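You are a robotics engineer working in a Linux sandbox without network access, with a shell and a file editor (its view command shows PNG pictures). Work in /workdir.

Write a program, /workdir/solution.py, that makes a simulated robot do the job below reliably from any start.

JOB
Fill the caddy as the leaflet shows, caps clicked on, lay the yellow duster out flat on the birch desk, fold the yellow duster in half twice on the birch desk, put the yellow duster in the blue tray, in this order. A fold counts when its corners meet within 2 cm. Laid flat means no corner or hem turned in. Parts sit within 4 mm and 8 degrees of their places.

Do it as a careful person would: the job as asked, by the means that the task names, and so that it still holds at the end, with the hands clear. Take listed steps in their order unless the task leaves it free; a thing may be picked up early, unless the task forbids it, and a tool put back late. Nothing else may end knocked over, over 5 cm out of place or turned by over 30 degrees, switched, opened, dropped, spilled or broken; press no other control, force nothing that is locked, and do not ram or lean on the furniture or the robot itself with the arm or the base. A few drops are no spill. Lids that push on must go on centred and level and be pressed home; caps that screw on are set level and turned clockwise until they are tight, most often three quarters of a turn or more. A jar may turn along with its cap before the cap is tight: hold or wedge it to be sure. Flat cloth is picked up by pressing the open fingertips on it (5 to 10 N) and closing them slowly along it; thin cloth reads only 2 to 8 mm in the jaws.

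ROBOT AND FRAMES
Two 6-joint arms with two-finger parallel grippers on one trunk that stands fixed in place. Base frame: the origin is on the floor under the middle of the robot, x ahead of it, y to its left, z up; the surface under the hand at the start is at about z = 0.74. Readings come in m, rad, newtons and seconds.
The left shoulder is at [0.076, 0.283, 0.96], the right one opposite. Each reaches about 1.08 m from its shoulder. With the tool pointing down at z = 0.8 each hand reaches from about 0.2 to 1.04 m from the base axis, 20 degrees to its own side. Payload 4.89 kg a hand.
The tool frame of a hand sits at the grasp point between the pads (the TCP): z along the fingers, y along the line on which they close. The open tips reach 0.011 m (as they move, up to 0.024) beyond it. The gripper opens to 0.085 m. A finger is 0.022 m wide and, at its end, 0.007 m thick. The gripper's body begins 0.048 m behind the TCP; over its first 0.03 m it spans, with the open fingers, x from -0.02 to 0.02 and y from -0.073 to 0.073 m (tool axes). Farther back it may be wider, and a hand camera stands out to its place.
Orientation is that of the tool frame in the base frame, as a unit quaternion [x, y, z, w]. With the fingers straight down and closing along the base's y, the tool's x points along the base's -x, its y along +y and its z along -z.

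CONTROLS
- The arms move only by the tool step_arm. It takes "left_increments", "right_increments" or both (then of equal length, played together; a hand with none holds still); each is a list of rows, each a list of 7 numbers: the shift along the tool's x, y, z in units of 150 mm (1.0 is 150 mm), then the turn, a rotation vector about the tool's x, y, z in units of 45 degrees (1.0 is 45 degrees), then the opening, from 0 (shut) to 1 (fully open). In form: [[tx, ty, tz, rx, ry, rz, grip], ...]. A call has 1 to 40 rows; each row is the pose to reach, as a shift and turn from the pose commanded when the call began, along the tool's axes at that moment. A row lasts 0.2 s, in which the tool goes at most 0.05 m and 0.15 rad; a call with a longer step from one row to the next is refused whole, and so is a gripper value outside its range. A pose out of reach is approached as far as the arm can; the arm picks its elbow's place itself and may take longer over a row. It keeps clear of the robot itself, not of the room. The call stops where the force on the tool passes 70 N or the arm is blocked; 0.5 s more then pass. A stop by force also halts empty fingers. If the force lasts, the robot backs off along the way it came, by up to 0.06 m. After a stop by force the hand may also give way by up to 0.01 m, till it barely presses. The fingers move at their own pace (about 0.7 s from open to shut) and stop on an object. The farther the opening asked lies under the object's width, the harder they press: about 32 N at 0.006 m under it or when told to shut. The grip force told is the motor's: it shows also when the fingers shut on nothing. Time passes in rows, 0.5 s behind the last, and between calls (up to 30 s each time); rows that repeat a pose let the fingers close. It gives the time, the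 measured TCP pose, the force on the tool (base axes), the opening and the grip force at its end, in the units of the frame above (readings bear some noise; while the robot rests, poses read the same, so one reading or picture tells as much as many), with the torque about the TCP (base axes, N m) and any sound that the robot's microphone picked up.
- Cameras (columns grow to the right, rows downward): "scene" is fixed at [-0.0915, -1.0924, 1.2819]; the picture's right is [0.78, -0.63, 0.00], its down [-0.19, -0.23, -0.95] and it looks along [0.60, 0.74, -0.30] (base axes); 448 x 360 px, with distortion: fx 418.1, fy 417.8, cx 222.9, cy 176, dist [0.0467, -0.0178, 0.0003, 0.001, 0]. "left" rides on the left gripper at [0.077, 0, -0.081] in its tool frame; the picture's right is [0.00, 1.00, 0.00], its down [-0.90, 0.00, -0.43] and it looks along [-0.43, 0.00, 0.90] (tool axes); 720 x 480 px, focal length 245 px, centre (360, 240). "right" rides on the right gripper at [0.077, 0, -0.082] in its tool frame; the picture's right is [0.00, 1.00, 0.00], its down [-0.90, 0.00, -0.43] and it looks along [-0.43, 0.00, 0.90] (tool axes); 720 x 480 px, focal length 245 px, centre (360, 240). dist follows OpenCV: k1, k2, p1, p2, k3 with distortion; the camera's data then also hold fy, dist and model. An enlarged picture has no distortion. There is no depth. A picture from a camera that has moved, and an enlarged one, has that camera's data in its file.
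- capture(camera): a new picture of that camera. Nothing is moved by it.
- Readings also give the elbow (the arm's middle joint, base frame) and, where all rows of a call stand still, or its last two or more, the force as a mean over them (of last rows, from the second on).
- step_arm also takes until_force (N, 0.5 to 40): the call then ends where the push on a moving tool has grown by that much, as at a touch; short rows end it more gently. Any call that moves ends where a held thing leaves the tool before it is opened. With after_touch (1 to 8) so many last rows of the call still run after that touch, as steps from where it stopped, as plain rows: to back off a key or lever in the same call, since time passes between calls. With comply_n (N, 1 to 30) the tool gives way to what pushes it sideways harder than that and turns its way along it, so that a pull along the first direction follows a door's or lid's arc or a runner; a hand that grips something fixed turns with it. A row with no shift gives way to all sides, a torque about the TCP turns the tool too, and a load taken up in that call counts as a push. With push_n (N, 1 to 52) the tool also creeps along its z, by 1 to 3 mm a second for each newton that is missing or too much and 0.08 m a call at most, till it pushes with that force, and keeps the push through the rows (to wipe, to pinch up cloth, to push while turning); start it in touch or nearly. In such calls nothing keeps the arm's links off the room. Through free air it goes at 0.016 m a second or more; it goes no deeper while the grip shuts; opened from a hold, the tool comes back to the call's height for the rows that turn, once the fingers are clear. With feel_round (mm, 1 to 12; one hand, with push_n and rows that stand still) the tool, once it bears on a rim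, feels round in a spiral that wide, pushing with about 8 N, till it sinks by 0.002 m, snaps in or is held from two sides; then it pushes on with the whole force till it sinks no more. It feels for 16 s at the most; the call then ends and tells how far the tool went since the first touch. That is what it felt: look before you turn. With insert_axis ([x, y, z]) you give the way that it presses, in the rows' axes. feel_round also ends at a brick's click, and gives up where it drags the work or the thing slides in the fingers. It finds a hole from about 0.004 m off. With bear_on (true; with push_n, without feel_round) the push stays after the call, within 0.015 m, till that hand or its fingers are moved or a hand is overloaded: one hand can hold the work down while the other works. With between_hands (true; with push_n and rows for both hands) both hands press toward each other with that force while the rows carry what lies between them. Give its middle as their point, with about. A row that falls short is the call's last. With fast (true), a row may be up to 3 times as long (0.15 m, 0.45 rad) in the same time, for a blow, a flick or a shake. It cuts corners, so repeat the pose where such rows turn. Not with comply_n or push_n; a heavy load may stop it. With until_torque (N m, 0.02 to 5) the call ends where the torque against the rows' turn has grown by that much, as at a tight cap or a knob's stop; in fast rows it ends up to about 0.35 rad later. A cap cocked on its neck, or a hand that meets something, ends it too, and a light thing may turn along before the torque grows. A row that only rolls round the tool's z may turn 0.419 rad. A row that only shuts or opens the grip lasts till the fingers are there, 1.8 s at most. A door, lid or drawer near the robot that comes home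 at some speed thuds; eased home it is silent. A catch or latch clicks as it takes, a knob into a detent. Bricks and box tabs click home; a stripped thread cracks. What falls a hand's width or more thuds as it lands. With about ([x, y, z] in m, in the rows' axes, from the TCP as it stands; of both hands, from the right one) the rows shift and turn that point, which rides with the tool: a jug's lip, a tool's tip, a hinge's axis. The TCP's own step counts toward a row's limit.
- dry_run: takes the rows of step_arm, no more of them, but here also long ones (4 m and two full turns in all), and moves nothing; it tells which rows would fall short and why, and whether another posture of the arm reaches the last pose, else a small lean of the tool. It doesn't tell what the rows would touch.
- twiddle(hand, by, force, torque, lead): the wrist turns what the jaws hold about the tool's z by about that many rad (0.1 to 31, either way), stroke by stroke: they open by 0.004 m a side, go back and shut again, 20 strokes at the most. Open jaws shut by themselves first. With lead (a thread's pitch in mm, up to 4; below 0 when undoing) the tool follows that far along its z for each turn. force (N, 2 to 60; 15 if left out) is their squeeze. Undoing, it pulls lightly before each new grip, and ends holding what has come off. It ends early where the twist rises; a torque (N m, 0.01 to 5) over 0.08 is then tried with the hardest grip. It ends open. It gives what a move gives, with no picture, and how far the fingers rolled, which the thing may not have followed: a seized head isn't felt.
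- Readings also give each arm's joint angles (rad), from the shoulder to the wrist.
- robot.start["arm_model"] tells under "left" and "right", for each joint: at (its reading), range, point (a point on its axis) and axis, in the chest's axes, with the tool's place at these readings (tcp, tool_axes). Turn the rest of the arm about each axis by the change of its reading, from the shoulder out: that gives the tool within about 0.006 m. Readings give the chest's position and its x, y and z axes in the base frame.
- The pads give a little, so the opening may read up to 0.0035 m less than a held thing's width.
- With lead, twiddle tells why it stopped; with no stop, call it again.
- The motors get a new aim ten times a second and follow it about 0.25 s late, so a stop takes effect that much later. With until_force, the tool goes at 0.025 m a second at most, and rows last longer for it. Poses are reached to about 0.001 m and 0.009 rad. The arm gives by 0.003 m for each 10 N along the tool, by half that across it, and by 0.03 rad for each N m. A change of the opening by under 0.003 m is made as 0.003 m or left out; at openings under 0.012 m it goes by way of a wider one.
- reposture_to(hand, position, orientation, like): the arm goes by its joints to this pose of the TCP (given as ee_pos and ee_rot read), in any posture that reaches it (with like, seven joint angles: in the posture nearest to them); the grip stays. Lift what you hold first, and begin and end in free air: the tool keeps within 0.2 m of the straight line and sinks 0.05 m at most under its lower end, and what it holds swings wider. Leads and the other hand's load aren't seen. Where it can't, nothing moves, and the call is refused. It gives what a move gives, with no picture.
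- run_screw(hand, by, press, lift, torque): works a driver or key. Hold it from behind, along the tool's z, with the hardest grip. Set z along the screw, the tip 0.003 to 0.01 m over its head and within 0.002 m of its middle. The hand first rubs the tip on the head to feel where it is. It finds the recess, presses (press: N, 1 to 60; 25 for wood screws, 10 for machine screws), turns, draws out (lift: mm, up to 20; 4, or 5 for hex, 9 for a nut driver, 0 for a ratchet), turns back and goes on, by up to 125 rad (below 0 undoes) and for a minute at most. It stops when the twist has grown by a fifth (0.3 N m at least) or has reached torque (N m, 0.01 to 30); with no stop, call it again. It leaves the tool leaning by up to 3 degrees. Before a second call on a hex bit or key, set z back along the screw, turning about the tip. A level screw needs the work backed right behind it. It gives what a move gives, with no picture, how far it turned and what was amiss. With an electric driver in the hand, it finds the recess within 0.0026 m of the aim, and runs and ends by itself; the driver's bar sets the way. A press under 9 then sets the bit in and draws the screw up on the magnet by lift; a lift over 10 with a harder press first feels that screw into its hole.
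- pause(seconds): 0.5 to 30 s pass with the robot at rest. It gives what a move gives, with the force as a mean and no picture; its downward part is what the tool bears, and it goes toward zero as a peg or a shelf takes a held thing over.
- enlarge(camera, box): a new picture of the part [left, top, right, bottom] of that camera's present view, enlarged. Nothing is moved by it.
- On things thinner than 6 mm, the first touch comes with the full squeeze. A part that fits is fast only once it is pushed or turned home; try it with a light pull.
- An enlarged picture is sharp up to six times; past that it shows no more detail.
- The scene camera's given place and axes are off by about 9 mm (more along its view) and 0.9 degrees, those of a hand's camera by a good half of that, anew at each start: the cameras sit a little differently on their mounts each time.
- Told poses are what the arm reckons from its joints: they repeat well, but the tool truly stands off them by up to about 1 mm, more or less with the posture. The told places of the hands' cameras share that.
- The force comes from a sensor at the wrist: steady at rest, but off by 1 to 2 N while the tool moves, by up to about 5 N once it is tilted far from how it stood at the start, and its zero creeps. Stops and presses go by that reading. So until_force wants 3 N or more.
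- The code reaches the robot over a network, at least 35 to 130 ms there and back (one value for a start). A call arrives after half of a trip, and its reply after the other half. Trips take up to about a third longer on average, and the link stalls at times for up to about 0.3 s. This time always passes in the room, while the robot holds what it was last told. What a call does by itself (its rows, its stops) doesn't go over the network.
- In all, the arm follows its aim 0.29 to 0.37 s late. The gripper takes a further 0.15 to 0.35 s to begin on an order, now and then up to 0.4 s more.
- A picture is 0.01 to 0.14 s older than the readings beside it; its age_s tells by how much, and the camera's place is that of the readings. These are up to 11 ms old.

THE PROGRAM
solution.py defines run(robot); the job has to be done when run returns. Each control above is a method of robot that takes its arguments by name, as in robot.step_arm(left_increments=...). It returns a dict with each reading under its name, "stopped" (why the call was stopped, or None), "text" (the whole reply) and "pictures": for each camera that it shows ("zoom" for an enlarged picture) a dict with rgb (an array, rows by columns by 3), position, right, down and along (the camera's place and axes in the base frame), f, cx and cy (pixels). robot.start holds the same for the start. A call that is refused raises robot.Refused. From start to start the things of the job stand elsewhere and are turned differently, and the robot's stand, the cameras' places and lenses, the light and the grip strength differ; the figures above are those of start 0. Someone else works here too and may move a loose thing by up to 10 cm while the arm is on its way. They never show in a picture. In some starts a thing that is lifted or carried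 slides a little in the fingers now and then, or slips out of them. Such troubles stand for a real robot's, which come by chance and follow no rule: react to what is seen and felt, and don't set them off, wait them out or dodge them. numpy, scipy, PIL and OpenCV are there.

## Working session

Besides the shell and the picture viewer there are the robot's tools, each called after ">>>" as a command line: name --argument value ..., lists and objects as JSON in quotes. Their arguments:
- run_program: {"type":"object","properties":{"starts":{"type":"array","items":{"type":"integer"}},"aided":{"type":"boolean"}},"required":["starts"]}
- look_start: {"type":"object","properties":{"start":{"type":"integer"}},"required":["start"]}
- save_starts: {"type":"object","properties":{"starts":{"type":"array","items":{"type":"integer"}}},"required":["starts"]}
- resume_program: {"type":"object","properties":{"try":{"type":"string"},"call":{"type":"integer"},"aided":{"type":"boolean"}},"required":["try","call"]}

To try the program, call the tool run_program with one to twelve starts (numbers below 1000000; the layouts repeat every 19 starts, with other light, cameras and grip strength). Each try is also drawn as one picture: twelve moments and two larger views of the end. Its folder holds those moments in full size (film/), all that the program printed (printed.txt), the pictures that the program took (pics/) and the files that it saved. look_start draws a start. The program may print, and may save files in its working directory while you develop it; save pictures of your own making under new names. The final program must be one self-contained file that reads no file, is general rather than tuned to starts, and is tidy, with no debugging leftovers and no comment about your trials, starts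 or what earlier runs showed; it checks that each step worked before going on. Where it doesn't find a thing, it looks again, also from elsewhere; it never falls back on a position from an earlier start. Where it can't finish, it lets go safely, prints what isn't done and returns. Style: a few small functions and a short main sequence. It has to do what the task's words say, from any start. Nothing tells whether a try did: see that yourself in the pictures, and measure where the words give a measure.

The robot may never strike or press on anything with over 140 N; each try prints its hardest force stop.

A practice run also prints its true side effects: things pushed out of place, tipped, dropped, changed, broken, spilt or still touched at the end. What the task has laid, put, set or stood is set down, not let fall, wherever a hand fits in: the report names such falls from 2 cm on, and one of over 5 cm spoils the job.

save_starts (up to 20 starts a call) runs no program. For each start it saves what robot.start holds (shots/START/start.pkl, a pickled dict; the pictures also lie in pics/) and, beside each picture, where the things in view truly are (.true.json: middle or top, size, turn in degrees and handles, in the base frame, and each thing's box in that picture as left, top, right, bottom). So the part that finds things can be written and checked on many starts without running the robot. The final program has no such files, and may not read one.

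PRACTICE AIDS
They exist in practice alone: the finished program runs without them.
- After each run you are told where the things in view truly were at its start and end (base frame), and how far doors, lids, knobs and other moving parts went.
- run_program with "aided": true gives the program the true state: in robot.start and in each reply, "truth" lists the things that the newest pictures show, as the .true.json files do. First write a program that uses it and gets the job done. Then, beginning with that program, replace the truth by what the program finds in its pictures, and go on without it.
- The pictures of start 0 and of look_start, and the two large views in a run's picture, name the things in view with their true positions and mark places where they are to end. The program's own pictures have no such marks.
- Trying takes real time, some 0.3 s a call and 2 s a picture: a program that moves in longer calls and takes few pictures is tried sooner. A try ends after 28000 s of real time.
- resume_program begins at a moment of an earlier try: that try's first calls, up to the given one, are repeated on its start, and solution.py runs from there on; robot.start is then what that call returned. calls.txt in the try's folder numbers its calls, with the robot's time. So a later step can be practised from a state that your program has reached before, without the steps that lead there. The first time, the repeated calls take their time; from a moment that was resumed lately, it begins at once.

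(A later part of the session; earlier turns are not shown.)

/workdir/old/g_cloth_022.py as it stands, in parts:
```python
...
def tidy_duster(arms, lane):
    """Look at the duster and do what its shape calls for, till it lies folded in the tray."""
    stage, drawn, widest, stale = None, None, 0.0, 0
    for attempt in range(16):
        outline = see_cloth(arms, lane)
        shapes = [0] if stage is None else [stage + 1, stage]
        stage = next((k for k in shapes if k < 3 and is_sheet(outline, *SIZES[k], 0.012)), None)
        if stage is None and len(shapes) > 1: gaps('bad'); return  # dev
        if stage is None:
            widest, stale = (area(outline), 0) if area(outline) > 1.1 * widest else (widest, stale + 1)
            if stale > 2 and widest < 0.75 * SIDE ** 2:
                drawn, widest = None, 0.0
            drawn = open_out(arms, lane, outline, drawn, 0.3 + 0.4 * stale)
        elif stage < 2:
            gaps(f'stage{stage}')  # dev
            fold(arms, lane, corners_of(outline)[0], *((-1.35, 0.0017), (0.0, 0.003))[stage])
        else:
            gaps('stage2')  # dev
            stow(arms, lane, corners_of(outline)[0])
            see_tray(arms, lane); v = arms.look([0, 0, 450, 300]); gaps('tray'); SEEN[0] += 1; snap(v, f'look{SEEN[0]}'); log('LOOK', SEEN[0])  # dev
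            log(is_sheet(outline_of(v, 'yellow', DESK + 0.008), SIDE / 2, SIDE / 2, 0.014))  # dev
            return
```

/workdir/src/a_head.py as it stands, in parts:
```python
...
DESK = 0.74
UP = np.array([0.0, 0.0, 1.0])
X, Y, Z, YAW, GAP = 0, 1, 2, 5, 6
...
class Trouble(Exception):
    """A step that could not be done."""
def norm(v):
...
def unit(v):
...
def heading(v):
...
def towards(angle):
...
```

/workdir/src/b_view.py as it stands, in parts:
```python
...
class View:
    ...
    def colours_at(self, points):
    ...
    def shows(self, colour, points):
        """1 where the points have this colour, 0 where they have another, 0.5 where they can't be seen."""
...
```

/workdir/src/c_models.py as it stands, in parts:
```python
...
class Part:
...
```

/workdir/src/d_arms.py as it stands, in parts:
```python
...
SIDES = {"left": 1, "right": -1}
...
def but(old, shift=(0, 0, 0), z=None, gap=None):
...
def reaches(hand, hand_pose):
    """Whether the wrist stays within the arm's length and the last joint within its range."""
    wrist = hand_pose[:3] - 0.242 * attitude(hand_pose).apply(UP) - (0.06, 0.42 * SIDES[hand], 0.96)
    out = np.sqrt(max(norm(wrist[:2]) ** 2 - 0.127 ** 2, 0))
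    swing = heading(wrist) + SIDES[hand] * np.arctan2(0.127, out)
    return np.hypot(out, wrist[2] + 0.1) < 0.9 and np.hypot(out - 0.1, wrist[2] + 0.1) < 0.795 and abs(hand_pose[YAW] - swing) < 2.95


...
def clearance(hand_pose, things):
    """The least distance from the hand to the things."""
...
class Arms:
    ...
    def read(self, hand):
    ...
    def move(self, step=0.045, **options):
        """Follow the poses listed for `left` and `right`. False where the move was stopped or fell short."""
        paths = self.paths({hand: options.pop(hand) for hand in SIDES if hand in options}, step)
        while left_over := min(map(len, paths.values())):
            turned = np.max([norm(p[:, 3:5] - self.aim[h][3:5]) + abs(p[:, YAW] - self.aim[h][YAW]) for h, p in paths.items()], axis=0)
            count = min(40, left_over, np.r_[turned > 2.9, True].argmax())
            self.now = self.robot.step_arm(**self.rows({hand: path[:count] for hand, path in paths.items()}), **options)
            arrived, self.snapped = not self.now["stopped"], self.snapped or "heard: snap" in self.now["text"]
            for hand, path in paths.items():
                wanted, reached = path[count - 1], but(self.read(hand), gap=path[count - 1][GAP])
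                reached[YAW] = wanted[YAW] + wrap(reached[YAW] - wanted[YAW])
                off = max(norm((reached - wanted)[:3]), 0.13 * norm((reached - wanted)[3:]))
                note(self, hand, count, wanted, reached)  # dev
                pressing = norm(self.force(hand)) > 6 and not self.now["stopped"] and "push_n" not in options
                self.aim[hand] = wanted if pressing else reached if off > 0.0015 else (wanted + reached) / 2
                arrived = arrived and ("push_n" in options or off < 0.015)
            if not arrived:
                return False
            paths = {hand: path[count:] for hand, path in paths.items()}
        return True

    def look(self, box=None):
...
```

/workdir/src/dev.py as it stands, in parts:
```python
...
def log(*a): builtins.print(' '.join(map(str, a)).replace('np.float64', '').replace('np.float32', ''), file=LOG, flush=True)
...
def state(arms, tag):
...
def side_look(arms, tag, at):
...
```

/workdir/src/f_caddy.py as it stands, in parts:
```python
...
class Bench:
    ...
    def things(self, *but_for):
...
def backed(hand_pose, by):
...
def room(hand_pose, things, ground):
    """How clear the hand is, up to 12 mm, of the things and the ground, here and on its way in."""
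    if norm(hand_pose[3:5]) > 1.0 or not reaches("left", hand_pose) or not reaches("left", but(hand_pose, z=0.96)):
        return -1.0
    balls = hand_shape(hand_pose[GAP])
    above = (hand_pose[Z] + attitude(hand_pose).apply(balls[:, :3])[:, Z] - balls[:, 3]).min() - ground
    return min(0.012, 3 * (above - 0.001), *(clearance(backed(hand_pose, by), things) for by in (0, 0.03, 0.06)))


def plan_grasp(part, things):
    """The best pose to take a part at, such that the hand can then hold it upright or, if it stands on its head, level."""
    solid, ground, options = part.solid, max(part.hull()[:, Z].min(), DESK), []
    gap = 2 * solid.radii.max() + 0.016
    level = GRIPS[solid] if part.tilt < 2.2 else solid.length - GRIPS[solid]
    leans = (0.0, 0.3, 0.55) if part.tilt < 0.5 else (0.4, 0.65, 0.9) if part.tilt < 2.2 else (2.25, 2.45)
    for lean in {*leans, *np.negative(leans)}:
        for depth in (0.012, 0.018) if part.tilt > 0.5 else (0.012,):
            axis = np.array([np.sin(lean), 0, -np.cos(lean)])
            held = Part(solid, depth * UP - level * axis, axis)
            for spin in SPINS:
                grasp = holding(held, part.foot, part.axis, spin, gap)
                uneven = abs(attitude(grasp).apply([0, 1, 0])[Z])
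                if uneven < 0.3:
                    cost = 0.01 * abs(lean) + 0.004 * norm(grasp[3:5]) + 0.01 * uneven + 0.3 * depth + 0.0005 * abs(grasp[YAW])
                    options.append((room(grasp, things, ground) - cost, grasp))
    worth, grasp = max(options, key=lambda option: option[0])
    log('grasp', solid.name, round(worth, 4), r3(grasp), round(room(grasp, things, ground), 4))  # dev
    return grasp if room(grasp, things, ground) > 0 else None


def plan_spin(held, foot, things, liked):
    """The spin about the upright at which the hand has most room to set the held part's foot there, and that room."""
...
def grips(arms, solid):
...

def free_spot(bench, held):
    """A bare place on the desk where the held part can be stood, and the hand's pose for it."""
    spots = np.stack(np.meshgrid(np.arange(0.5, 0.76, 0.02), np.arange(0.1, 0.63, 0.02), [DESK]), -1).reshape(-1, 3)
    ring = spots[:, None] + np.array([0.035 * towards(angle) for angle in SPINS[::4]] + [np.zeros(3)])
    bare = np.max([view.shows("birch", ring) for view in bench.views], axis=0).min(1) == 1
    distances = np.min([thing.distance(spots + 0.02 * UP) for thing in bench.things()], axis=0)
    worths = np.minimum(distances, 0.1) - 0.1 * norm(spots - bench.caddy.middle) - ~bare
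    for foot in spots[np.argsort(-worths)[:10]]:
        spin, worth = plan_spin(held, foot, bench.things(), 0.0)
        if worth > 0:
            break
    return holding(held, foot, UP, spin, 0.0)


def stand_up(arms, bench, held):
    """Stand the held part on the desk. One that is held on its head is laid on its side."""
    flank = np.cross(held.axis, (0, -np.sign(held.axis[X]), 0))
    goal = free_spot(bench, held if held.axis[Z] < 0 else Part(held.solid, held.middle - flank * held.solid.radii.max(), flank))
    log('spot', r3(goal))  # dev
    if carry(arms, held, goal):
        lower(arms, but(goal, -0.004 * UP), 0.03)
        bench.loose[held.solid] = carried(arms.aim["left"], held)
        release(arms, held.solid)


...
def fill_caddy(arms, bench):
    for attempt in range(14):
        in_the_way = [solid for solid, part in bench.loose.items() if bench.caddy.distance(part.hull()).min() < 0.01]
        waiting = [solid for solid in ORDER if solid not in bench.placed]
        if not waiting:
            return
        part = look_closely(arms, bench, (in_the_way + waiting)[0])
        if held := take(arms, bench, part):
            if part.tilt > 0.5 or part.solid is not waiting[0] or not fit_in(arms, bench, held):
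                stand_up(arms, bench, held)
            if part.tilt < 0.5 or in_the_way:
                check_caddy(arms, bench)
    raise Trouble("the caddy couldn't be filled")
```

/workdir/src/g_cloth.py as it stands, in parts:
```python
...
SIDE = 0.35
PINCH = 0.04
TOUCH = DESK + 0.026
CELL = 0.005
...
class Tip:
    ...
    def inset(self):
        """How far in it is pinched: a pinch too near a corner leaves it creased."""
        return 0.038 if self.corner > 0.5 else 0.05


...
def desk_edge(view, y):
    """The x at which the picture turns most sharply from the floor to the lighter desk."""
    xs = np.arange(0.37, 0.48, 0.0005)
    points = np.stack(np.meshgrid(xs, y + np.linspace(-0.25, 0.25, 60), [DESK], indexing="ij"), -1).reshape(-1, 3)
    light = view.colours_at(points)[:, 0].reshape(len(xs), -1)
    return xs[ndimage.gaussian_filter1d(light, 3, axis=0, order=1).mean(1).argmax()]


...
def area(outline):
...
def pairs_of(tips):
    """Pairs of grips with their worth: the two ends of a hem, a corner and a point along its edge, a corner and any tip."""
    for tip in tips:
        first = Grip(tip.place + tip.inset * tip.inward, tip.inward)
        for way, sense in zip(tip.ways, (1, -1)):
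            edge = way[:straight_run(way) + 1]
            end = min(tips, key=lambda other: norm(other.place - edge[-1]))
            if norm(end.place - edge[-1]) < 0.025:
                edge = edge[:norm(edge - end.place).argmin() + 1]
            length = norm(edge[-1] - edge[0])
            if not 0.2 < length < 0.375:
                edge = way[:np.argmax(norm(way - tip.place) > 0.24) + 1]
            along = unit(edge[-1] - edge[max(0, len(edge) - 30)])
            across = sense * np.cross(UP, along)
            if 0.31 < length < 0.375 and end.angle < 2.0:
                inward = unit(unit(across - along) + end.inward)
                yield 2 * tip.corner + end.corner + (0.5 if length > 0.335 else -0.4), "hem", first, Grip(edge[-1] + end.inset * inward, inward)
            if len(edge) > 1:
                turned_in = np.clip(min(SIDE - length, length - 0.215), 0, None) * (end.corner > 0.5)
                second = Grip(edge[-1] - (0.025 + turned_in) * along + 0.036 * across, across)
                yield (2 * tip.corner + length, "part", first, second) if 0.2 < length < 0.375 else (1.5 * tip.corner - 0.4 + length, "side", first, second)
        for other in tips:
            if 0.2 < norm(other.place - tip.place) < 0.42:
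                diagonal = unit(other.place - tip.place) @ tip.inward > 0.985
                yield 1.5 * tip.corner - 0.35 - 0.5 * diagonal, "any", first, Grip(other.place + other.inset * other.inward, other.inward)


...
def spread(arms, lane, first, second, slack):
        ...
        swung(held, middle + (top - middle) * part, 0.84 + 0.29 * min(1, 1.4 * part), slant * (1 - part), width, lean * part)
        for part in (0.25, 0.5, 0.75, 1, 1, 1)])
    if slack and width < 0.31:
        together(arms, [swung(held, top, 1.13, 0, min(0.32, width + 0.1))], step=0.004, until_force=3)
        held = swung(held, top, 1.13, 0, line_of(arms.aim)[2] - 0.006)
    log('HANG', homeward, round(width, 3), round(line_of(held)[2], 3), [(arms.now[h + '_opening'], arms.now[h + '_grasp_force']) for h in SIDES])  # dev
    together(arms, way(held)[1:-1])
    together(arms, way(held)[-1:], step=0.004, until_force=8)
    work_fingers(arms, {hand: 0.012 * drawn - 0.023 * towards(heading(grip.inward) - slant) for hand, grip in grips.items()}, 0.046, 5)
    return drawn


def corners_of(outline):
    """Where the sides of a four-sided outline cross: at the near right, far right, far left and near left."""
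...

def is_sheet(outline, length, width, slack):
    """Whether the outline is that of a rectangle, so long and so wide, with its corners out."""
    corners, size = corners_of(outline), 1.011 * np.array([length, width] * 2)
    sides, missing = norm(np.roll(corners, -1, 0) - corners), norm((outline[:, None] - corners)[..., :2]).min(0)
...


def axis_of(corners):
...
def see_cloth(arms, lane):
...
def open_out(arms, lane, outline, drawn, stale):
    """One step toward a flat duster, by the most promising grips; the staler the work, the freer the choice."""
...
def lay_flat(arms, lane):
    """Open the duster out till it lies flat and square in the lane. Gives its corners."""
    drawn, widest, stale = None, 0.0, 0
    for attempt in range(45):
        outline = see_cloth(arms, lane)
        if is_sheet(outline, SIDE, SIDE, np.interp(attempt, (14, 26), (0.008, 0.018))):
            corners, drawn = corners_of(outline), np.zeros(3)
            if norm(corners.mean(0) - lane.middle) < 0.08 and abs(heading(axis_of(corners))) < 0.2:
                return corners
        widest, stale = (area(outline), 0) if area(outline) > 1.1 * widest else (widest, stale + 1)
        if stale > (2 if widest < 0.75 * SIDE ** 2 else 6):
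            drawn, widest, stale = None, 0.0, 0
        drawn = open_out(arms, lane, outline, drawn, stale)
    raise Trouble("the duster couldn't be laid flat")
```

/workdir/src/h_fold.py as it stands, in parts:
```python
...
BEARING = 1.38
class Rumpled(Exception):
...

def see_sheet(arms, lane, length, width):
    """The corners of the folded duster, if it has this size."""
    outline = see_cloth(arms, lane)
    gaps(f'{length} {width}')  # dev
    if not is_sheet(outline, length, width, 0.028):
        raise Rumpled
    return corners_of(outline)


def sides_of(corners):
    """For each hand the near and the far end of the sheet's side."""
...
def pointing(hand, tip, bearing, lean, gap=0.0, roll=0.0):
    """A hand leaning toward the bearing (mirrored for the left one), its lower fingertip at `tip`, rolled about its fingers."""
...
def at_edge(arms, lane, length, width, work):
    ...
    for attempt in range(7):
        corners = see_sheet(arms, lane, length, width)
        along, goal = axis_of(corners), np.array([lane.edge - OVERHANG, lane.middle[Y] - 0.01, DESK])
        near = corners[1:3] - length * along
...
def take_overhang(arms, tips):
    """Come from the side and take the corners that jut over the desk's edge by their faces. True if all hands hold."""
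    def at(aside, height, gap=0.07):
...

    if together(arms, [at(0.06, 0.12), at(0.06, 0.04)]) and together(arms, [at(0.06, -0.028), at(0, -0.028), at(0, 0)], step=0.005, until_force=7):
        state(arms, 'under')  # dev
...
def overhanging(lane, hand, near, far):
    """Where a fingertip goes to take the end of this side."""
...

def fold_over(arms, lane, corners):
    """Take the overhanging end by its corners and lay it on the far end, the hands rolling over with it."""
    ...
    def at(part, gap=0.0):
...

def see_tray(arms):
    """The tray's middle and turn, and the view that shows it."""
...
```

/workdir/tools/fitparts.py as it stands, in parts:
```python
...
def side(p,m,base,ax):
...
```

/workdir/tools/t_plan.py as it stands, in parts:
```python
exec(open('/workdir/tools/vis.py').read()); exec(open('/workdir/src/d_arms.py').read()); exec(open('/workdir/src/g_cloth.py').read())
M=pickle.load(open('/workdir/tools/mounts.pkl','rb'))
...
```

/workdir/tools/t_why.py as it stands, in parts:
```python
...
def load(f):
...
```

View /workdir/view/m.png

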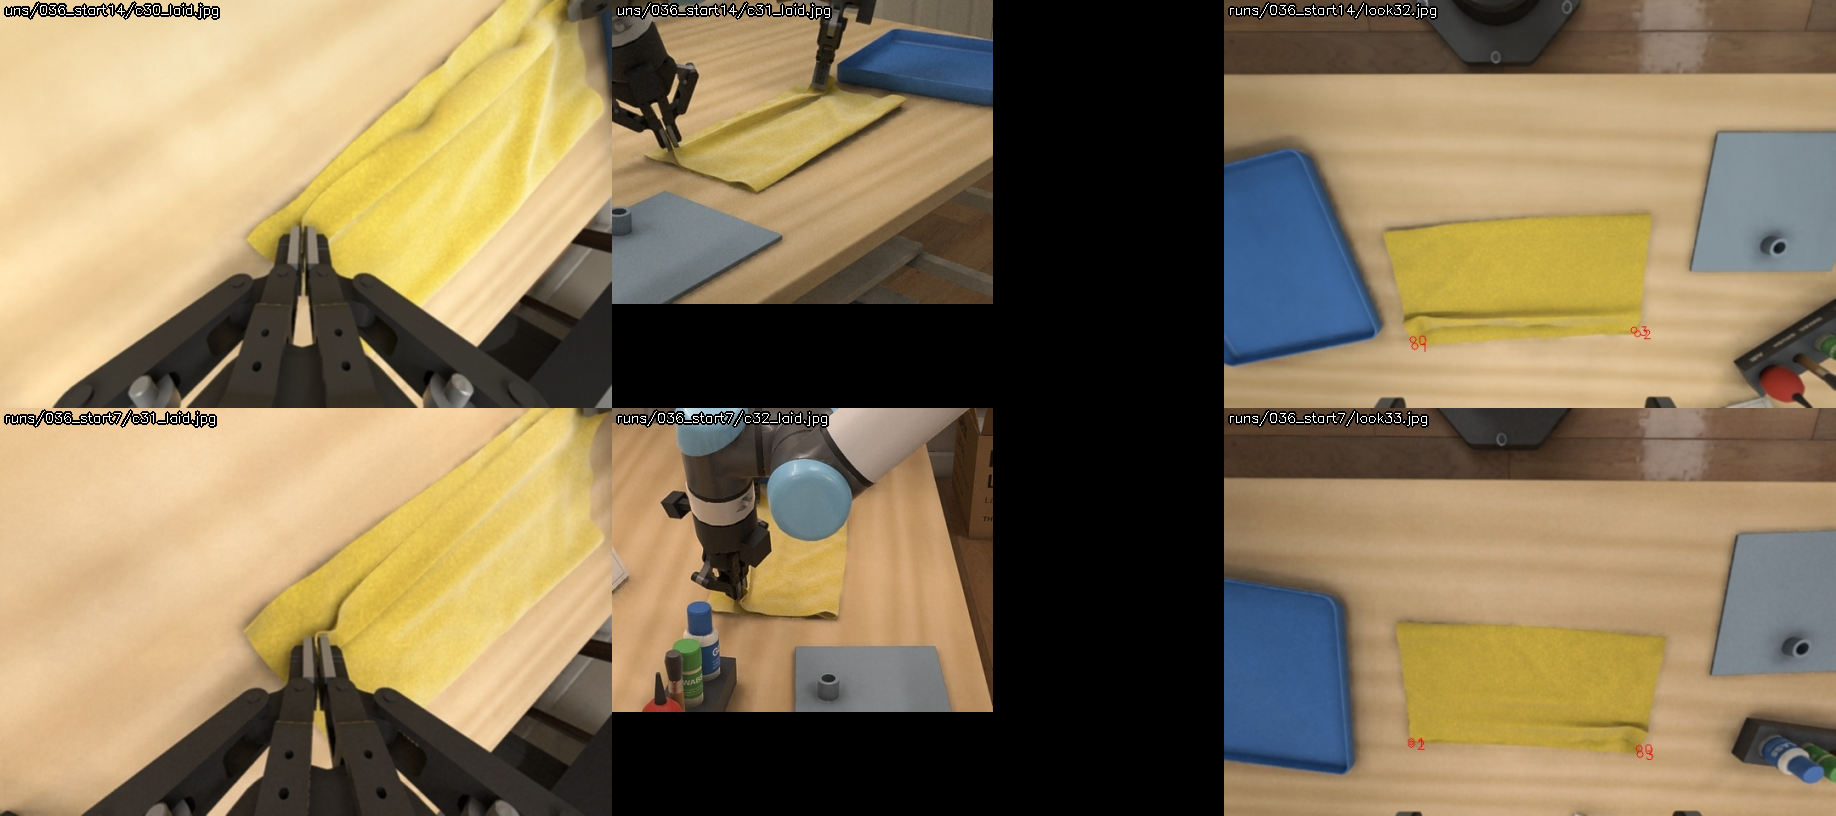

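```bash
cd /workdir; for s in 8 11 12 14; do echo "== $s"; awk '/^EDGE/{p=1} /^RUMPLED|^STATE laid/{p=0; if(/RUMP/)print} p' runs/036_start$s/log.txt | grep -E "^(EDGE|STATE|RUMP|  #.*(STOP|reach))" | cut -c1-235 | head -24; done
```

```text
== 8
EDGE [0.068, 0.063] 0.015 0.025
RUMPLED
EDGE [0.052, 0.038] 0.016 0.039
  #581 t=1288.8 re=4256 l n=9 aim=[0.472, 0.188, 0.751, 0.0, 0.0, 0.039, 0.085] d=[0.0, -0.3, 1.9] F=[0.3, 0.7, 1.0] op=0.0852 gf=0.4  STOP stopped in row 9 (right hand): the force on the tool changed by as muc
  #581 t=1288.8 re=4256 r n=9 aim=[0.48, -0.032, 0.751, 0.0, 0.0, 0.039, 0.085] d=[0.1, 0.5, 1.6] F=[-1.0, -0.3, 1.5] op=0.0852 gf=0.2  STOP stopped in row 9 (right hand): the force on the tool changed by as muc
EDGE [0.026, 0.028] 0.001 -0.005
  #588 t=1303.1 re=4282 l n=9 aim=[0.437, 0.171, 0.751, 0.0, 0.0, -0.005, 0.085] d=[0.3, -0.4, 1.4] F=[0.8, 0.9, 0.7] op=0.0852 gf=0.5  STOP stopped in row 9 (right hand): the force on the tool changed by as muc
  #588 t=1303.1 re=4282 r n=9 aim=[0.436, -0.049, 0.751, 0.0, 0.0, -0.005, 0.085] d=[0.2, 0.5, 1.5] F=[-0.9, 0.4, 1.8] op=0.0852 gf=0.1  STOP stopped in row 9 (right hand): the force on the tool changed by as muc
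RUMPLED
EDGE [0.05, 0.052] 0.017 0.004
  #846 t=1919.4 re=6763 l n=9 aim=[0.482, 0.187, 0.751, 0.0, 0.0, 0.004, 0.085] d=[-0.4, -0.2, 1.6] F=[0.0, 0.3, 0.6] op=0.0852 gf=0.3  STOP stopped in row 9 (left hand): the force on the tool changed by as much
  #846 t=1919.4 re=6763 r n=9 aim=[0.483, -0.033, 0.751, 0.0, 0.0, 0.004, 0.085] d=[0.1, 1.1, 1.5] F=[0.3, -0.8, 1.5] op=0.0852 gf=0.1  STOP stopped in row 9 (left hand): the force on the tool changed by as much
EDGE [0.001, 0.005] 0.001 -0.004
STATE under [[718, -114, 6], [717, 218, 10], [380, 228, 12], [379, -98, 16]] 481 [(0.0703, 0.1), (0.0703, 0.0)]
STATE gripped [[718, -114, 6], [717, 218, 10], [379, 230, 14], [376, -102, 10]] 483 [(0.0019, 30.2), (0.0019, 25.5)]
EDGE [0.073, 0.052] 0.002 0.05
RUMPLED
EDGE [0.054, 0.039] -0.005 0.049
  #1164 t=2644.5 re=9263 l n=9 aim=[0.472, 0.168, 0.751, 0.0, 0.0, 0.049, 0.085] d=[0.4, 0.2, 1.6] F=[-1.2, 0.9, -0.2] op=0.0852 gf=0.4  STOP stopped in row 9 (right hand): the force on the tool changed by as muc
  #1164 t=2644.5 re=9263 r n=9 aim=[0.483, -0.052, 0.751, 0.0, 0.0, 0.049, 0.085] d=[0.6, 0.0, 1.5] F=[-0.3, -2.0, 2.0] op=0.0852 gf=0.1  STOP stopped in row 9 (right hand): the force on the tool changed by as muc
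RUMPLED
== 11
EDGE [0.065, 0.068] 0.017 0.007
RUMPLED
EDGE [0.077, 0.064] 0.008 0.044
  #821 t=1918.9 re=7043 l n=9 aim=[0.498, 0.24, 0.751, 0.0, 0.0, 0.044, 0.085] d=[0.1, 0.3, 1.7] F=[0.5, -1.4, 2.3] op=0.0853 gf=0.8  STOP stopped in row 9 (left hand): the force on the tool changed by as much
  #821 t=1918.9 re=7043 r n=9 aim=[0.507, 0.021, 0.751, 0.0, 0.0, 0.044, 0.085] d=[-0.4, 0.2, 1.5] F=[0.1, -0.2, 1.5] op=0.0849 gf=0.3  STOP stopped in row 9 (left hand): the force on the tool changed by as much
EDGE [0.024, 0.027] 0.0 0.009
  #828 t=1932.2 re=7069 l n=9 aim=[0.441, 0.231, 0.751, 0.0, 0.0, 0.009, 0.085] d=[0.2, -0.6, 1.6] F=[0.5, -1.0, 1.8] op=0.0853 gf=0.4  STOP stopped in row 9 (left hand): the force on the tool changed by as much
  #828 t=1932.2 re=7069 r n=9 aim=[0.443, 0.011, 0.751, 0.0, 0.0, 0.009, 0.085] d=[0.2, 0.4, 1.5] F=[0.1, -0.4, 1.9] op=0.0853 gf=0.4  STOP stopped in row 9 (left hand): the force on the tool changed by as much
RUMPLED
EDGE [0.047, 0.045] 0.026 0.042
EDGE [-0.003, 0.001] -0.001 0.024
STATE under [[382, -47, 19], [715, -40, 9], [715, 297, 1], [394, 272, 3]] 479 [(0.0704, 0.1), (0.0707, 0.0)]
STATE gripped [[376, -48, 16], [715, -40, 9], [715, 297, 1], [394, 273, 4]] 484 [(0.0015, 39.3), (0.0015, 39.8)]
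EDGE [0.069, 0.059] -0.002 0.076
  #1142 t=2671.8 re=10010 l n=9 aim=[0.496, 0.122, 0.751, 0.0, 0.0, 0.076, 0.085] d=[0.1, 0.5, 2.1] F=[0.8, -1.0, 1.8] op=0.0853 gf=1.5  STOP stopped in row 9 (left hand): the force on the tool changed by as much
EDGE [0.004, 0.003] -0.001 0.016
STATE under [[372, 49, 4], [381, 34, 18], [726, 46, 1], [708, 71, 18]] 354 [(0.0701, 0.0), (0.0707, 0.1)]
STATE gripped [[370, 49, 6], [380, 33, 13], [723, 46, 1], [705, 70, 18]] 353 [(0.0025, 39.4), (0.0025, 37.6)]
EDGE [0.076, 0.079] 0.013 -0.023
  #1170 t=2729.7 re=10185 l n=9 aim=[0.509, 0.132, 0.751, 0.0, 0.0, -0.023, 0.085] d=[0.4, 0.1, 4.1] F=[0.8, -0.5, 2.4] op=0.0853 gf=0.2  STOP stopped in row 9 (left hand): the force on the tool changed by as much
  #1172 t=2733.7 re=10206 l n=5 aim=[0.433, 0.12, 0.89, 0.006, -0.002, -0.006, 0.085] d=[-1.1, 0.1, -52.7] F=[0.7, -0.8, -0.2] op=0.0853 gf=0.0  STOP stopped in row 4 (left hand): the held thing left the tool; the comman
EDGE [0.003, 0.003] 0.005 -0.015
STATE under [[395, 56, 20], [375, 59, 15], [397, 51, 9], [406, 52, 25]] 33 [(0.0853, 0.0), (0.0704, 0.0)]
STATE gripped [[396, 50, 14], [373, 52, 14], [391, 47, 13], [404, 47, 24]] 33 [(0.0853, 0.1), (0.0043, 39.6)]
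== 12
EDGE [0.061, 0.067] 0.021 -0.002
RUMPLED
EDGE [0.027, 0.052] 0.023 -0.058
RUMPLED
EDGE [0.068, 0.064] 0.009 -0.025
RUMPLED
EDGE [0.065, 0.078] 0.023 -0.001
  #1447 t=3398.9 re=12947 l n=9 aim=[0.506, 0.208, 0.751, 0.0, 0.0, -0.001, 0.085] d=[0.0, 0.9, 1.6] F=[-0.1, 0.0, 0.6] op=0.0852 gf=0.0  STOP stopped in row 9 (left hand): the force on the tool changed by as much
  #1447 t=3398.9 re=12947 r n=9 aim=[0.505, -0.012, 0.751, 0.0, 0.0, -0.001, 0.085] d=[0.3, 0.4, 1.3] F=[0.2, -0.2, 2.0] op=0.0852 gf=0.2  STOP stopped in row 9 (left hand): the force on the tool changed by as much
EDGE [0.018, 0.034] 0.0 -0.015
  #1454 t=3411.8 re=12972 l n=9 aim=[0.442, 0.184, 0.751, 0.0, 0.0, -0.015, 0.085] d=[0.3, 0.2, 1.8] F=[-0.1, 0.2, 0.5] op=0.0852 gf=0.1  STOP stopped in row 9 (left hand): the force on the tool changed by as much
  #1454 t=3411.8 re=12972 r n=9 aim=[0.439, -0.036, 0.751, 0.0, 0.0, -0.015, 0.085] d=[0.1, 0.1, 1.1] F=[0.3, 0.0, 1.9] op=0.0852 gf=0.0  STOP stopped in row 9 (left hand): the force on the tool changed by as much
RUMPLED
EDGE [0.075, 0.064] 0.006 0.061
EDGE [0.011, 0.017] -0.0 0.01
  #1776 t=4170.1 re=15784 l n=9 aim=[0.435, 0.185, 0.751, 0.0, 0.0, 0.01, 0.085] d=[0.6, -0.6, 1.5] F=[-0.8, 0.1, 1.1] op=0.0852 gf=0.2  STOP stopped in row 9 (left hand): the force on the tool changed by as much
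  #1776 t=4170.1 re=15784 r n=9 aim=[0.437, -0.035, 0.751, 0.0, 0.0, 0.01, 0.085] d=[-0.2, -0.2, 1.2] F=[0.4, 0.2, 1.7] op=0.0852 gf=0.7  STOP stopped in row 9 (left hand): the force on the tool changed by as much
RUMPLED
EDGE [0.079, 0.061] 0.016 0.002
  #2257 t=5323.8 re=19580 l n=9 aim=[0.504, 0.201, 0.751, 0.0, 0.0, 0.002, 0.085] d=[-0.0, -0.0, 1.9] F=[-0.6, 0.0, 1.1] op=0.0852 gf=0.0  STOP stopped in row 9 (left hand): the force on the tool changed by as much
  #2257 t=5323.8 re=19580 r n=9 aim=[0.504, -0.019, 0.751, 0.0, 0.0, 0.002, 0.085] d=[-0.4, -0.5, 2.1] F=[0.2, 0.2, 1.3] op=0.0852 gf=0.0  STOP stopped in row 9 (left hand): the force on the tool changed by as much
RUMPLED
== 14
EDGE [0.062, 0.059] 0.015 0.009
EDGE [0.003, 0.003] -0.0 0.009
STATE under [[375, -97, 11], [728, -96, 2], [726, 253, 1], [375, 246, 15]] 496 [(0.0703, 0.0), (0.0708, 0.0)]
STATE gripped [[375, -95, 14], [728, -96, 2], [726, 253, 1], [375, 246, 11]] 494 [(0.002, 29.0), (0.002, 28.7)]
EDGE [0.071, 0.051] -0.012 0.119
EDGE [0.012, 0.002] -0.011 0.062
RUMPLED
```

```bash
cd /workdir; grep -h "^lane" runs/036_start*/log.txt | awk '{print $6}' | sort | uniq -c; grep -h -B3 "^EDGE \[0.026, 0.028\]" runs/036_start8/log.txt | cut -c1-200;  grep -B8 "^EDGE \[0.026, 0.028\]" runs/036_start8/log.txt | grep lane; ls shots | tr '\n' ' '; head -3 runs/035_start0/calls.txt; head -c 1500 runs/035_start0/printed.txt
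```

```text
      1 0.377
      1 0.3775
      1 0.3785
      2 0.382
      1 0.3825
      3 0.3835
      1 0.384
      1 0.3875
      1 0.39
      1 0.391
      1 0.3915
      4 0.392
      2 0.3925
      2 0.393
      5 0.3935
      2 0.3945
      2 0.396
      1 0.3965
      1 0.3975
      2 0.3985
     27 0.399
    198 0.3995
    318 0.4
    127 0.4005
     18 0.401
     14 0.4015
    137 0.402
     18 0.4025
      1 0.403
     10 0.449
     48 0.4495
      5 0.45
LOOK 53 call 585 t 1296.0 (0.97, 0.75, [[0.725, -0.114, 0.745], [0.72, 0.235, 0.744], [0.379, 0.235, 0.732], [0.379, -0.101, 0.739]])
GAPS 0.35 0.35 [349, 341, 336, 346, 491, 478] 0.97 0.75 [[0.725, -0.114, 0.745], [0.72, 0.235, 0.744], [0.379, 0.235, 0.732], [0.379, -0.101, 0.739]]
sheet [0.3448, 0.3537, 0.3505, 0.35] [0.009, 0.005, 0.01, 0.008] 0.993 [[0.38, -0.114], [0.725, -0.117], [0.727, 0.236], [0.377, 0.236]]
EDGE [0.026, 0.028] 0.001 -0.005
lane [0.582, 0.07, 0.74] 0.24 0.3775
0 1 10 11 12 13 14 15 16 17 18 2 3 4 5 6 7 8 9 1 2.5 s step_arm
2 3.8 s step_arm
3 3.8 s enlarge
```

```bash
cd /workdir; python3 tools/ev.py 036 10 13 15 17 | cut -c1-420; python3 tools/nearflat.py 036 10 13 15 17 | cut -c1-170 | head -70
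```

```text
10 23t 43a 55t 32p 42s 56t 38a 71h 96h 98h 98p 95h 96h 94p 95h 96t 38s 47a 73h 72p 66p 63a 53a 70p 82a 70h 67p 95p 91h 94p 95h 95p 91a 85p 84t 34a 71p 82p 81p 76p 80p 87p 93p 93p 75s
13 28t 28a 52p 66p 65p 59a 46t 25s 73h 35a 34s 44a 30a 51a 78h 94h 92h 95p 96h 96h 97h 96p 94t 31p 31p 28s 50p 73p 86p 84p 89h [50:3535] [51:3535] [52:3535] RUMPLED
   87t 33a 62p 70s 77a 92a 93p 93t 33a 66p 90p 93h 93p 92a 76p 97p 94p 93t 32t 41a 52p 82p 96p 94h [78:3535] [79:3535] [80:3535] RUMPLED
   87t 28s 54p 78p 88p 88h 93p 94h 91p 96p 89p 95a 92h 96p 96t 28a 42s 80p 91h [101:3535] [102:3535] [103:3535] RUMPLED
   88t 32s 33s 31a 34s 75h 94p 96h 95p 91h 37a 34a 60p 61a 56t 33a 42a 57p 74p 89h 95h 95h [127:3535] [128:3535] RUMPLED
   93t 49t 33t 45a 53p 92t 56p 79t 57s 48a 66s 52a 61s 73p 92p 92h 95h 96p [148:3535] [149:3535] RUMPLED
   94t 32a 48a 35p 28a 48s 34a 74t 39s 34a 35p 27t 33s 33a 48p 86s 89p 87p [169:3535] [170:3535] RUMPLED
  
15 22t 23a 33a 37a 37s 33a 26t 20t 16t 39a 40a 74h 93p 90s 82p 80p 89h 86h [39:3535] [40:3535] RUMPLED
   94t 41p 80h 96h 95h 93p 96h 96t 46s 36a 68s 61s 42s 47t 31s 25a 20t 45s 46t 43t 30t 28s 35s 42s 49p 76p 74p 78p 78p 76p 75p 74p 78t 36s 42p 80p 71p 84p 82p 83a 85s 70p 72t 35s 43p
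17 24t 23t 26a 38p 87h 88h 86p 93h 94h 94h 96p 95t 28a 45s 61p 62p 66s 34t 30a 49p 91p 91h 93h [44:3535] [45:3535] [46:3535] RUMPLED
   88t 51a 47s 66p 93h 97h 94p 93h 95p 95h 95h 98p 95t 36s 31a 51p 61p 86p 76p 77p 70a 62h [70:3535] [71:3535] RUMPLED
   93t 35a 37t 30p 40t 39t 30s 35t 22t 25t 26s 36p 28a 56p 89p 90p 85p 93p 94p 93p 94p 94t 38a 68p 94p 94h 94h 95h [101:3535] [102:3535] RUMPLED
   92t 34s 33t 23a 46s 53p 78p 75t 31a 31s 45s 49p 42s 38s 24t 27a 30s 23a 25a 24t 39t 33a 69p 82p 92h [129:3535] [130:3535] [131:3535] RUMPLED
   87t 26s 52p 73p 87h 94p 92h 96h 83p 93h 93p 92h 92t 36s 32s 26a 28t 24t 36a 44a 49p 79p 75p 71p 68p 72p 67a 49a 74t 49h 76p 91p 89p 92h [167:3535] [168:3535] [169:3535] RUMPLED
   92t 41s 39a 69p 69p 89p 88p 93t 40s 42p 69s 81a 83p 84p 85h 91p 88p 75p 82p 85a 83s 79s 56t 34t 28s 64p 83p 84p 83p [200:3535] [201:3535] RUMPLED
  
10 26 0.96 true [338 338 342 327] z [13  1  1  1] | seen [350 353 347 349] [ 8  4 13 12] 0.993 | hem l20r11 r20 F0.244 20/20
10 27 0.98 true [341 343 344 336] z [8 1 1 1] | seen [353 351 349 352] [ 7  4 12  7] 1.003 | hem l0r25 l20 T0.253 20/25
10 28 0.98 true [341 342 343 334] z [10  4  4  1] | seen [352 354 346 353] [ 6  4 12  6] 1.003 | part l25r0 r25 F0.265 25/25
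10 29 0.95 true [320 338 349 342] z [ 5  4 10  1] | seen [341 343 344 359] [8 7 5 6] 0.976 | hem l0r28 l25 T0.257 25/28
10 30 0.96 true [334 342 342 337] z [7 5 2 1] | seen [354 352 342 353] [6 9 9 9] 0.997 | hem l20r25 T0.253 17/25
10 31 0.94 true [337 340 323 305] z [7 4 1 1] | seen [356 357 327 345] [10  9 11 22] 0.967 | part l20r17 F0.275 20/17
10 32 0.95 true [328 349 344 334] z [ 9  5 14  1] | seen [351 355 329 353] [5 1 9 7] 0.979 | hem l0r25 l25 T0.257 25/25
13 33 0.94 true [330 348 342 341] z [1 1 5 1] | seen [335 352 351 346] [ 8 10  6  5] 0.971 | hem l12r19 l24 F0.242 24/19
13 34 0.92 true [292 350 338 276] z [2 1 6 1] | seen [335 339 352 357] [ 8 47 14  4] 0.954 | hem l24r0 r36 T0.259 24/36
13 35 0.95 true [302 342 341 303] z [ 1  1 11  3] | seen [344 355 354 344] [ 8 32  5  8] 0.984 | part l19r72 F0.235 19/24
13 36 0.96 true [349 350 351 319] z [4 1 7 2] | seen [336 343 358 356] [ 5 16  3  8] 0.984 | hem l29r0 r24 T0.256 24/24
13 37 0.96 true [344 338 343 337] z [1 1 6 2] | seen [339 352 354 348] [11 13  4  8] 0.984 | hem l19r19 F0.25 17/19
13 38 0.97 true [318 345 352 322] z [1 1 6 1] | seen [342 354 355 353] [ 8 20  1  6] 1.001 | hem l24r0 r24 T0.255 24/24
13 39 0.96 true [328 333 345 320] z [2 1 7 1] | seen [342 356 351 348] [10 22  2  6] 0.99 | part l24r12 r17 T0.267 24/17
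15 32 0.93 true [308 284 335 334] z [ 1 21  1 25] | seen [349 354 341 331] [10  4 11 20] 0.957 | part l19r19 T0.224 19/19
17 27 0.93 true [331 274 345 335] z [ 2  3 13  1] | seen [348 323 355 351] [ 5  3 24  8] 0.957 | hem l27r16 r20 T0.25 27/20
17 28 0.94 true [355 337 316 349] z [1 4 4 1] | seen [330 349 356 343] [ 8  2 11  6] 0.964 | hem l20r24 F0.258 16/27
17 29 0.94 true [356 330 322 346] z [1 1 6 1] | seen [340 342 348 356] [10 21  1  4] 0.971 | hem l27r0 r32 T0.255 27/32
17 30 0.96 true [355 343 339 332] z [1 1 3 1] | seen [342 354 354 337] [ 8 12  2  4] 0.977 | part l20r24 F0.27 20/24
17 31 0.95 true [345 346 342 344] z [1 3 5 1] | seen [344 350 345 348] [7 5 6 3] 0.978 | trai 
17 40 0.91 true [272 305 329 323] z [ 1  1  1 29] | seen [356 348 337 330] [16  4 28 28] 0.942 | part l20r0 r32 F0.226 20/32
17 41 0.91 true [316 341 297 288] z [13  1  1 31] | seen [331 344 345 342] [10 20 12  6] 0.939 | hem l20r24 T0.251 20/24
```

```bash
cd /workdir; cp -r src old/src_036; python3 - <<'EOF'
import re
def sub(path, old, new, count=1):
    s=open(path).read(); assert old in s, (path, old); open(path,'w').write(s.replace(old,new,count))
# arms
sub('src/d_arms.py', '''            if not arrived:
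                return False
            paths = {hand: path[count:] for hand, path in paths.items()}
        return True
''', '''            if not arrived or count == left_over:
                return arrived
            paths = self.paths({hand: path[count:] for hand, path in paths.items()}, step)
''')
sub('src/d_arms.py', '''        while left_over := min(map(len, paths.values())):
            turned''', '''        while True:
            left_over = min(map(len, paths.values()))
            turned''')
sub('src/d_arms.py', '''    """Whether the wrist stays within the arm's length and the last joint within its range."""''', '''    """Whether the wrist stays within the arm's length and off the shoulder, and the last joint within its range."""''')
sub('src/d_arms.py', '''    return np.hypot(out, wrist[2] + 0.1) < 0.9 and np.hypot(out - 0.1, wrist[2] + 0.1) < 0.795 and abs(hand_pose[YAW] - swing) < 2.95''',
'''    within = out > 0.23 and np.hypot(out, wrist[2] + 0.1) < 0.9 and np.hypot(out - 0.1, wrist[2] + 0.1) < 0.795
    return within and abs(hand_pose[YAW] - swing) < 2.95''')
# caddy
sub('src/f_caddy.py', '''    if norm(hand_pose[3:5]) > 1.0 or not reaches("left", hand_pose) or not reaches("left", but(hand_pose, z=0.96)):''',
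'''    if norm(hand_pose[3:5]) > 1.0 or not all(reaches("left", p) for p in (hand_pose, backed(hand_pose, 0.06), but(hand_pose, z=0.96))):''')
sub('src/f_caddy.py', '''    """The best pose to take a part at, such that the hand can then hold it upright or, if it stands on its head, level."""''',
'''    """The best pose to take a part at, such that the hand can then hold it upright or, failing that, level."""''')
sub('src/f_caddy.py', "(0.4, 0.65, 0.9) if part.tilt < 2.2", "(0.4, 0.65, 0.9, 1.6) if part.tilt < 2.2")
sub('src/f_caddy.py', "options.append((room(grasp, things, ground) - cost, grasp))", "options.append((room(grasp, things, ground) - cost - 0.005 * (abs(lean) > 1), grasp))")
sub('src/f_caddy.py', '''def free_spot(bench, held):''', '''def free_spot(bench, held, liked):''')
sub('src/f_caddy.py', "plan_spin(held, foot, bench.things(), 0.0)", "plan_spin(held, foot, bench.things(), liked)")
sub('src/f_caddy.py', '''    """Stand the held part on the desk. One that is held on its head is laid on its side."""
    flank = np.cross(held.axis, (0, -np.sign(held.axis[X]), 0))
    goal = free_spot(bench, held if held.axis[Z] < 0 else Part(held.solid, held.middle - flank * held.solid.radii.max(), flank))
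''', '''    """Stand the held part on the desk. One that the hand can't hold upright is laid on its side, to be taken anew."""
    flank = np.cross(held.axis, (0, -np.sign(held.axis[X]), 0))
    lying = Part(held.solid, held.middle - flank * held.solid.radii.max(), flank)
    goal = free_spot(bench, held, 0.0) if held.axis[Z] < -0.3 else free_spot(bench, lying, np.sign(held.axis[X]) * np.pi / 2)
''')
sub('src/f_caddy.py', "for attempt in range(14):", "for attempt in range(16):")
# cloth
sub('src/g_cloth.py', "PINCH = 0.04\n", "PINCH = 0.05\nPATIENCE = 1100\n")
sub('src/g_cloth.py', "return 0.038 if self.corner > 0.5 else 0.05", "return 0.042 if self.corner > 0.5 else 0.052")
sub('src/g_cloth.py', "+ 0.036 * across, across)", "+ 0.04 * across, across)")
sub('src/g_cloth.py', '''    """The x at which the picture turns most sharply from the floor to the lighter desk."""
    xs = np.arange(0.37, 0.48, 0.0005)
    points = np.stack(np.meshgrid(xs, y + np.linspace(-0.25, 0.25, 60), [DESK], indexing="ij"), -1).reshape(-1, 3)
    light = view.colours_at(points)[:, 0].reshape(len(xs), -1)
    return xs[ndimage.gaussian_filter1d(light, 3, axis=0, order=1).mean(1).argmax()]
''', '''    """The x at which the picture, beside the duster, turns most sharply from the floor to the lighter desk."""
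    xs = np.arange(0.37, 0.48, 0.0005)
    points = np.stack(np.meshgrid(xs, y + np.linspace(-0.3, 0.3, 90), [DESK], indexing="ij"), -1)[:, :, 0]
    light = view.colours_at(points.reshape(-1, 3))[:, 0].reshape(len(xs), -1)
    bare = view.shows("yellow", points).max(0) == 0
    return xs[(ndimage.gaussian_filter1d(light, 3, axis=0, order=1) @ bare).argmax()]
''')
sub('src/g_cloth.py', "0.012 * drawn - 0.023 * towards(heading(grip.inward) - slant) for hand, grip in grips.items()}, 0.046, 5)", "0.012 * drawn - 0.034 * towards(heading(grip.inward) - slant) for hand, grip in grips.items()}, 0.06, 5)")
sub('src/g_cloth.py', '''    drawn, widest, stale = None, 0.0, 0
    for attempt in range(45):
        outline = see_cloth(arms, lane)
        if is_sheet(outline, SIDE, SIDE, np.interp(attempt, (14, 26), (0.008, 0.018))):
            corners, drawn = corners_of(outline), np.zeros(3)
            if norm(corners.mean(0) - lane.middle) < 0.08 and abs(heading(axis_of(corners))) < 0.2:
                return corners
        widest, stale = (area(outline), 0) if area(outline) > 1.1 * widest else (widest, stale + 1)
        if stale > (2 if widest < 0.75 * SIDE ** 2 else 6):
            drawn, widest, stale = None, 0.0, 0
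        drawn = open_out(arms, lane, outline, drawn, stale)
''', '''    drawn, widest, stale, slack = None, 0.0, 0, 0.009
    while True:
        outline = see_cloth(arms, lane)
        corners, share = corners_of(outline), area(outline) / SIDE ** 2
        if is_sheet(outline, SIDE, SIDE, slack) and norm(corners.mean(0) - lane.middle) < 0.08 and abs(heading(axis_of(corners))) < 0.2:
            return corners
        if arms.now["t"] > PATIENCE:
            raise Trouble("the duster couldn't be laid flat")
        if share > 0.9:
            drawn, slack = np.zeros(3), min(slack + 0.002, 0.019)
        widest, stale = (share, 0) if share > 1.1 * widest else (widest, stale + 1)
        if stale > (2 if widest < 0.75 else 6):
            drawn, widest, stale = None, 0.0, 0
        drawn = open_out(arms, lane, outline, drawn, stale * (0.3 if share > 0.9 else 1))
''')
sub('src/g_cloth.py', '''stale * (0.3 if share > 0.9 else 1))
    raise Trouble("the duster couldn't be laid flat")
''', '''stale * (0.3 if share > 0.9 else 1))
''')
# fold
sub('src/h_fold.py', '''def see_sheet(arms, lane, length, width):''', '''def see_sheet(arms, lane, length, width, slack=0.028):''')
sub('src/h_fold.py', "is_sheet(outline, length, width, 0.028)", "is_sheet(outline, length, width, slack)")
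sub('src/h_fold.py', "        corners = see_sheet(arms, lane, length, width)\n        along, goal", "        corners = see_sheet(arms, lane, length, width, 0.05)\n        along, goal")
sub('src/h_fold.py', "[at(0.06, -0.028), at(0, -0.028), at(0, 0)]", "[at(0.06, -0.033), at(0, -0.033), at(0, 0)]")
s=open('src/h_fold.py').read()
a=s.index('def fold_over'); b=s.index('def see_tray')
s=s[:a]+'''def fold_way(hand, tip, near, far, last_lean, gap=0.0):
    """The poses that carry a fingertip from the near end of a side over to the far end, the hand rolling with the cloth."""
    along = unit(far - near)
    mirrored = (2 * (far - tip) @ along - SIDE) * along
    way = np.array(VARIANT[0][int(WIDE_SHEET[0])])
    way = np.transpose([np.interp(np.arange(1, 2 * len(way) - 1) / 2, np.arange(len(way)), column) for column in way.T])
    return [pointing(hand, tip + travel / 0.322 * mirrored + height * UP, BEARING + 0.8 * travel, np.interp(travel, (0.08, 0.24), (1.05, last_lean)), gap, roll)
            for travel, height, roll in way]


def fold_over(arms, lane, corners):
    """Take the overhanging end by its corners and lay it on the far end."""
    tips, ways, opened = {}, {}, {}
    WIDE_SHEET[0] = norm(corners[0] - corners[3]) > 0.25
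    for hand, (near, far) in sides_of(corners).items():
        tips[hand] = overhanging(lane, hand, near, far)
        for lean in np.arange(VARIANT[1], 0.35, -0.1):
            ways[hand], last = fold_way(hand, tips[hand], near, far, lean), fold_way(hand, tips[hand], near, far, lean, 0.02)[-1]
            opened[hand] = [last, last, but(backed(last, 0.025), (0.005, SIDES[hand] * 0.02, 0))]
            if min(clearance(p, lane.things) for p in ways[hand] + opened[hand]) > 0.012:
                break
        log('LEAN', hand, round(lean, 2))  # dev
    if not take_overhang(arms, tips):
        return False
    arms.move(**ways, step=0.025)
    state(arms, 'laid'); side_look(arms, 'laid', lane.middle)  # dev
    arms.move(**opened, step=0.01)
    return True


'''+s[b:]
open('src/h_fold.py','w').write(s)
EOF
python3 - <<'EOF'
import pickle
for s in range(19):
    d=pickle.load(open(f'/workdir/shots/{s}/start.pkl','rb')); print(s, d['left_ee_pos'], end='; ')
EOF
grep -n "gripped" -B2 runs/036_start14/log.txt | head -5 | cut -c1-120; sed -n '225,245p' runs/036_start14/calls.txt | tr '\n' ';'
```

```text
0 [0.518, 0.3379, 1.0887]; 1 [0.496, 0.3311, 1.0537]; 2 [0.556, 0.2348, 1.0214]; 3 [0.5059, 0.2421, 1.0377]; 4 [0.5231, 0.3097, 1.0236]; 5 [0.5867, 0.293, 0.9908]; 6 [0.6478, 0.4086, 1.0567]; 7 [0.6923, 0.4055, 1.0462]; 8 [0.5493, 0.3874, 1.0728]; 9 [0.5734, 0.4316, 1.028]; 10 [0.6669, 0.3139, 1.0547]; 11 [0.6028, 0.3572, 1.096]; 12 [0.6505, 0.3549, 1.0227]; 13 [0.6354, 0.4836, 1.0766]; 14 [0.5705, 0.3601, 1.0766]; 15 [0.6852, 0.3084, 0.9975]; 16 [0.655, 0.3223, 1.0458]; 17 [0.6778, 0.4245, 1.0481]; 18 [0.565, 0.2902, 1.0792]; 435-  #264 t=567.8 re=1531 l n=8 aim=[0.382, 0.248, 0.751, -1.031, -0.199, 0.191, 0.0] d=[0.2, 0.6, 0.6] F=[-1.7, 1.5, 2
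436-  #264 t=567.8 re=1531 r n=8 aim=[0.382, -0.098, 0.751, 1.031, -0.199, -0.191, 0.0] d=[0.3, 0.6, 3.3] F=[-2.6, 5.0, 
437:STATE gripped [[375, -95, 14], [728, -96, 2], [726, 253, 1], [375, 246, 11]] 494 [(0.002, 29.0), (0.002, 28.7)]
225 481.1 s step_arm;226 483.4 s step_arm;227 486.5 s step_arm;228 487.3 s step_arm;229 488.4 s step_arm;230 490.8 s step_arm;231 494.3 s step_arm;232 495.1 s step_arm;233 499.0 s step_arm;234 502.0 s step_arm;235 504.3 s step_arm;236 507.6 s step_arm;237 509.0 s step_arm;238 512.1 s step_arm;239 512.1 s enlarge;240 515.5 s step_arm;241 517.8 s step_arm;242 520.1 s step_arm;243 523.1 s step_arm;244 524.0 s step_arm;245 527.8 s step_arm;
```

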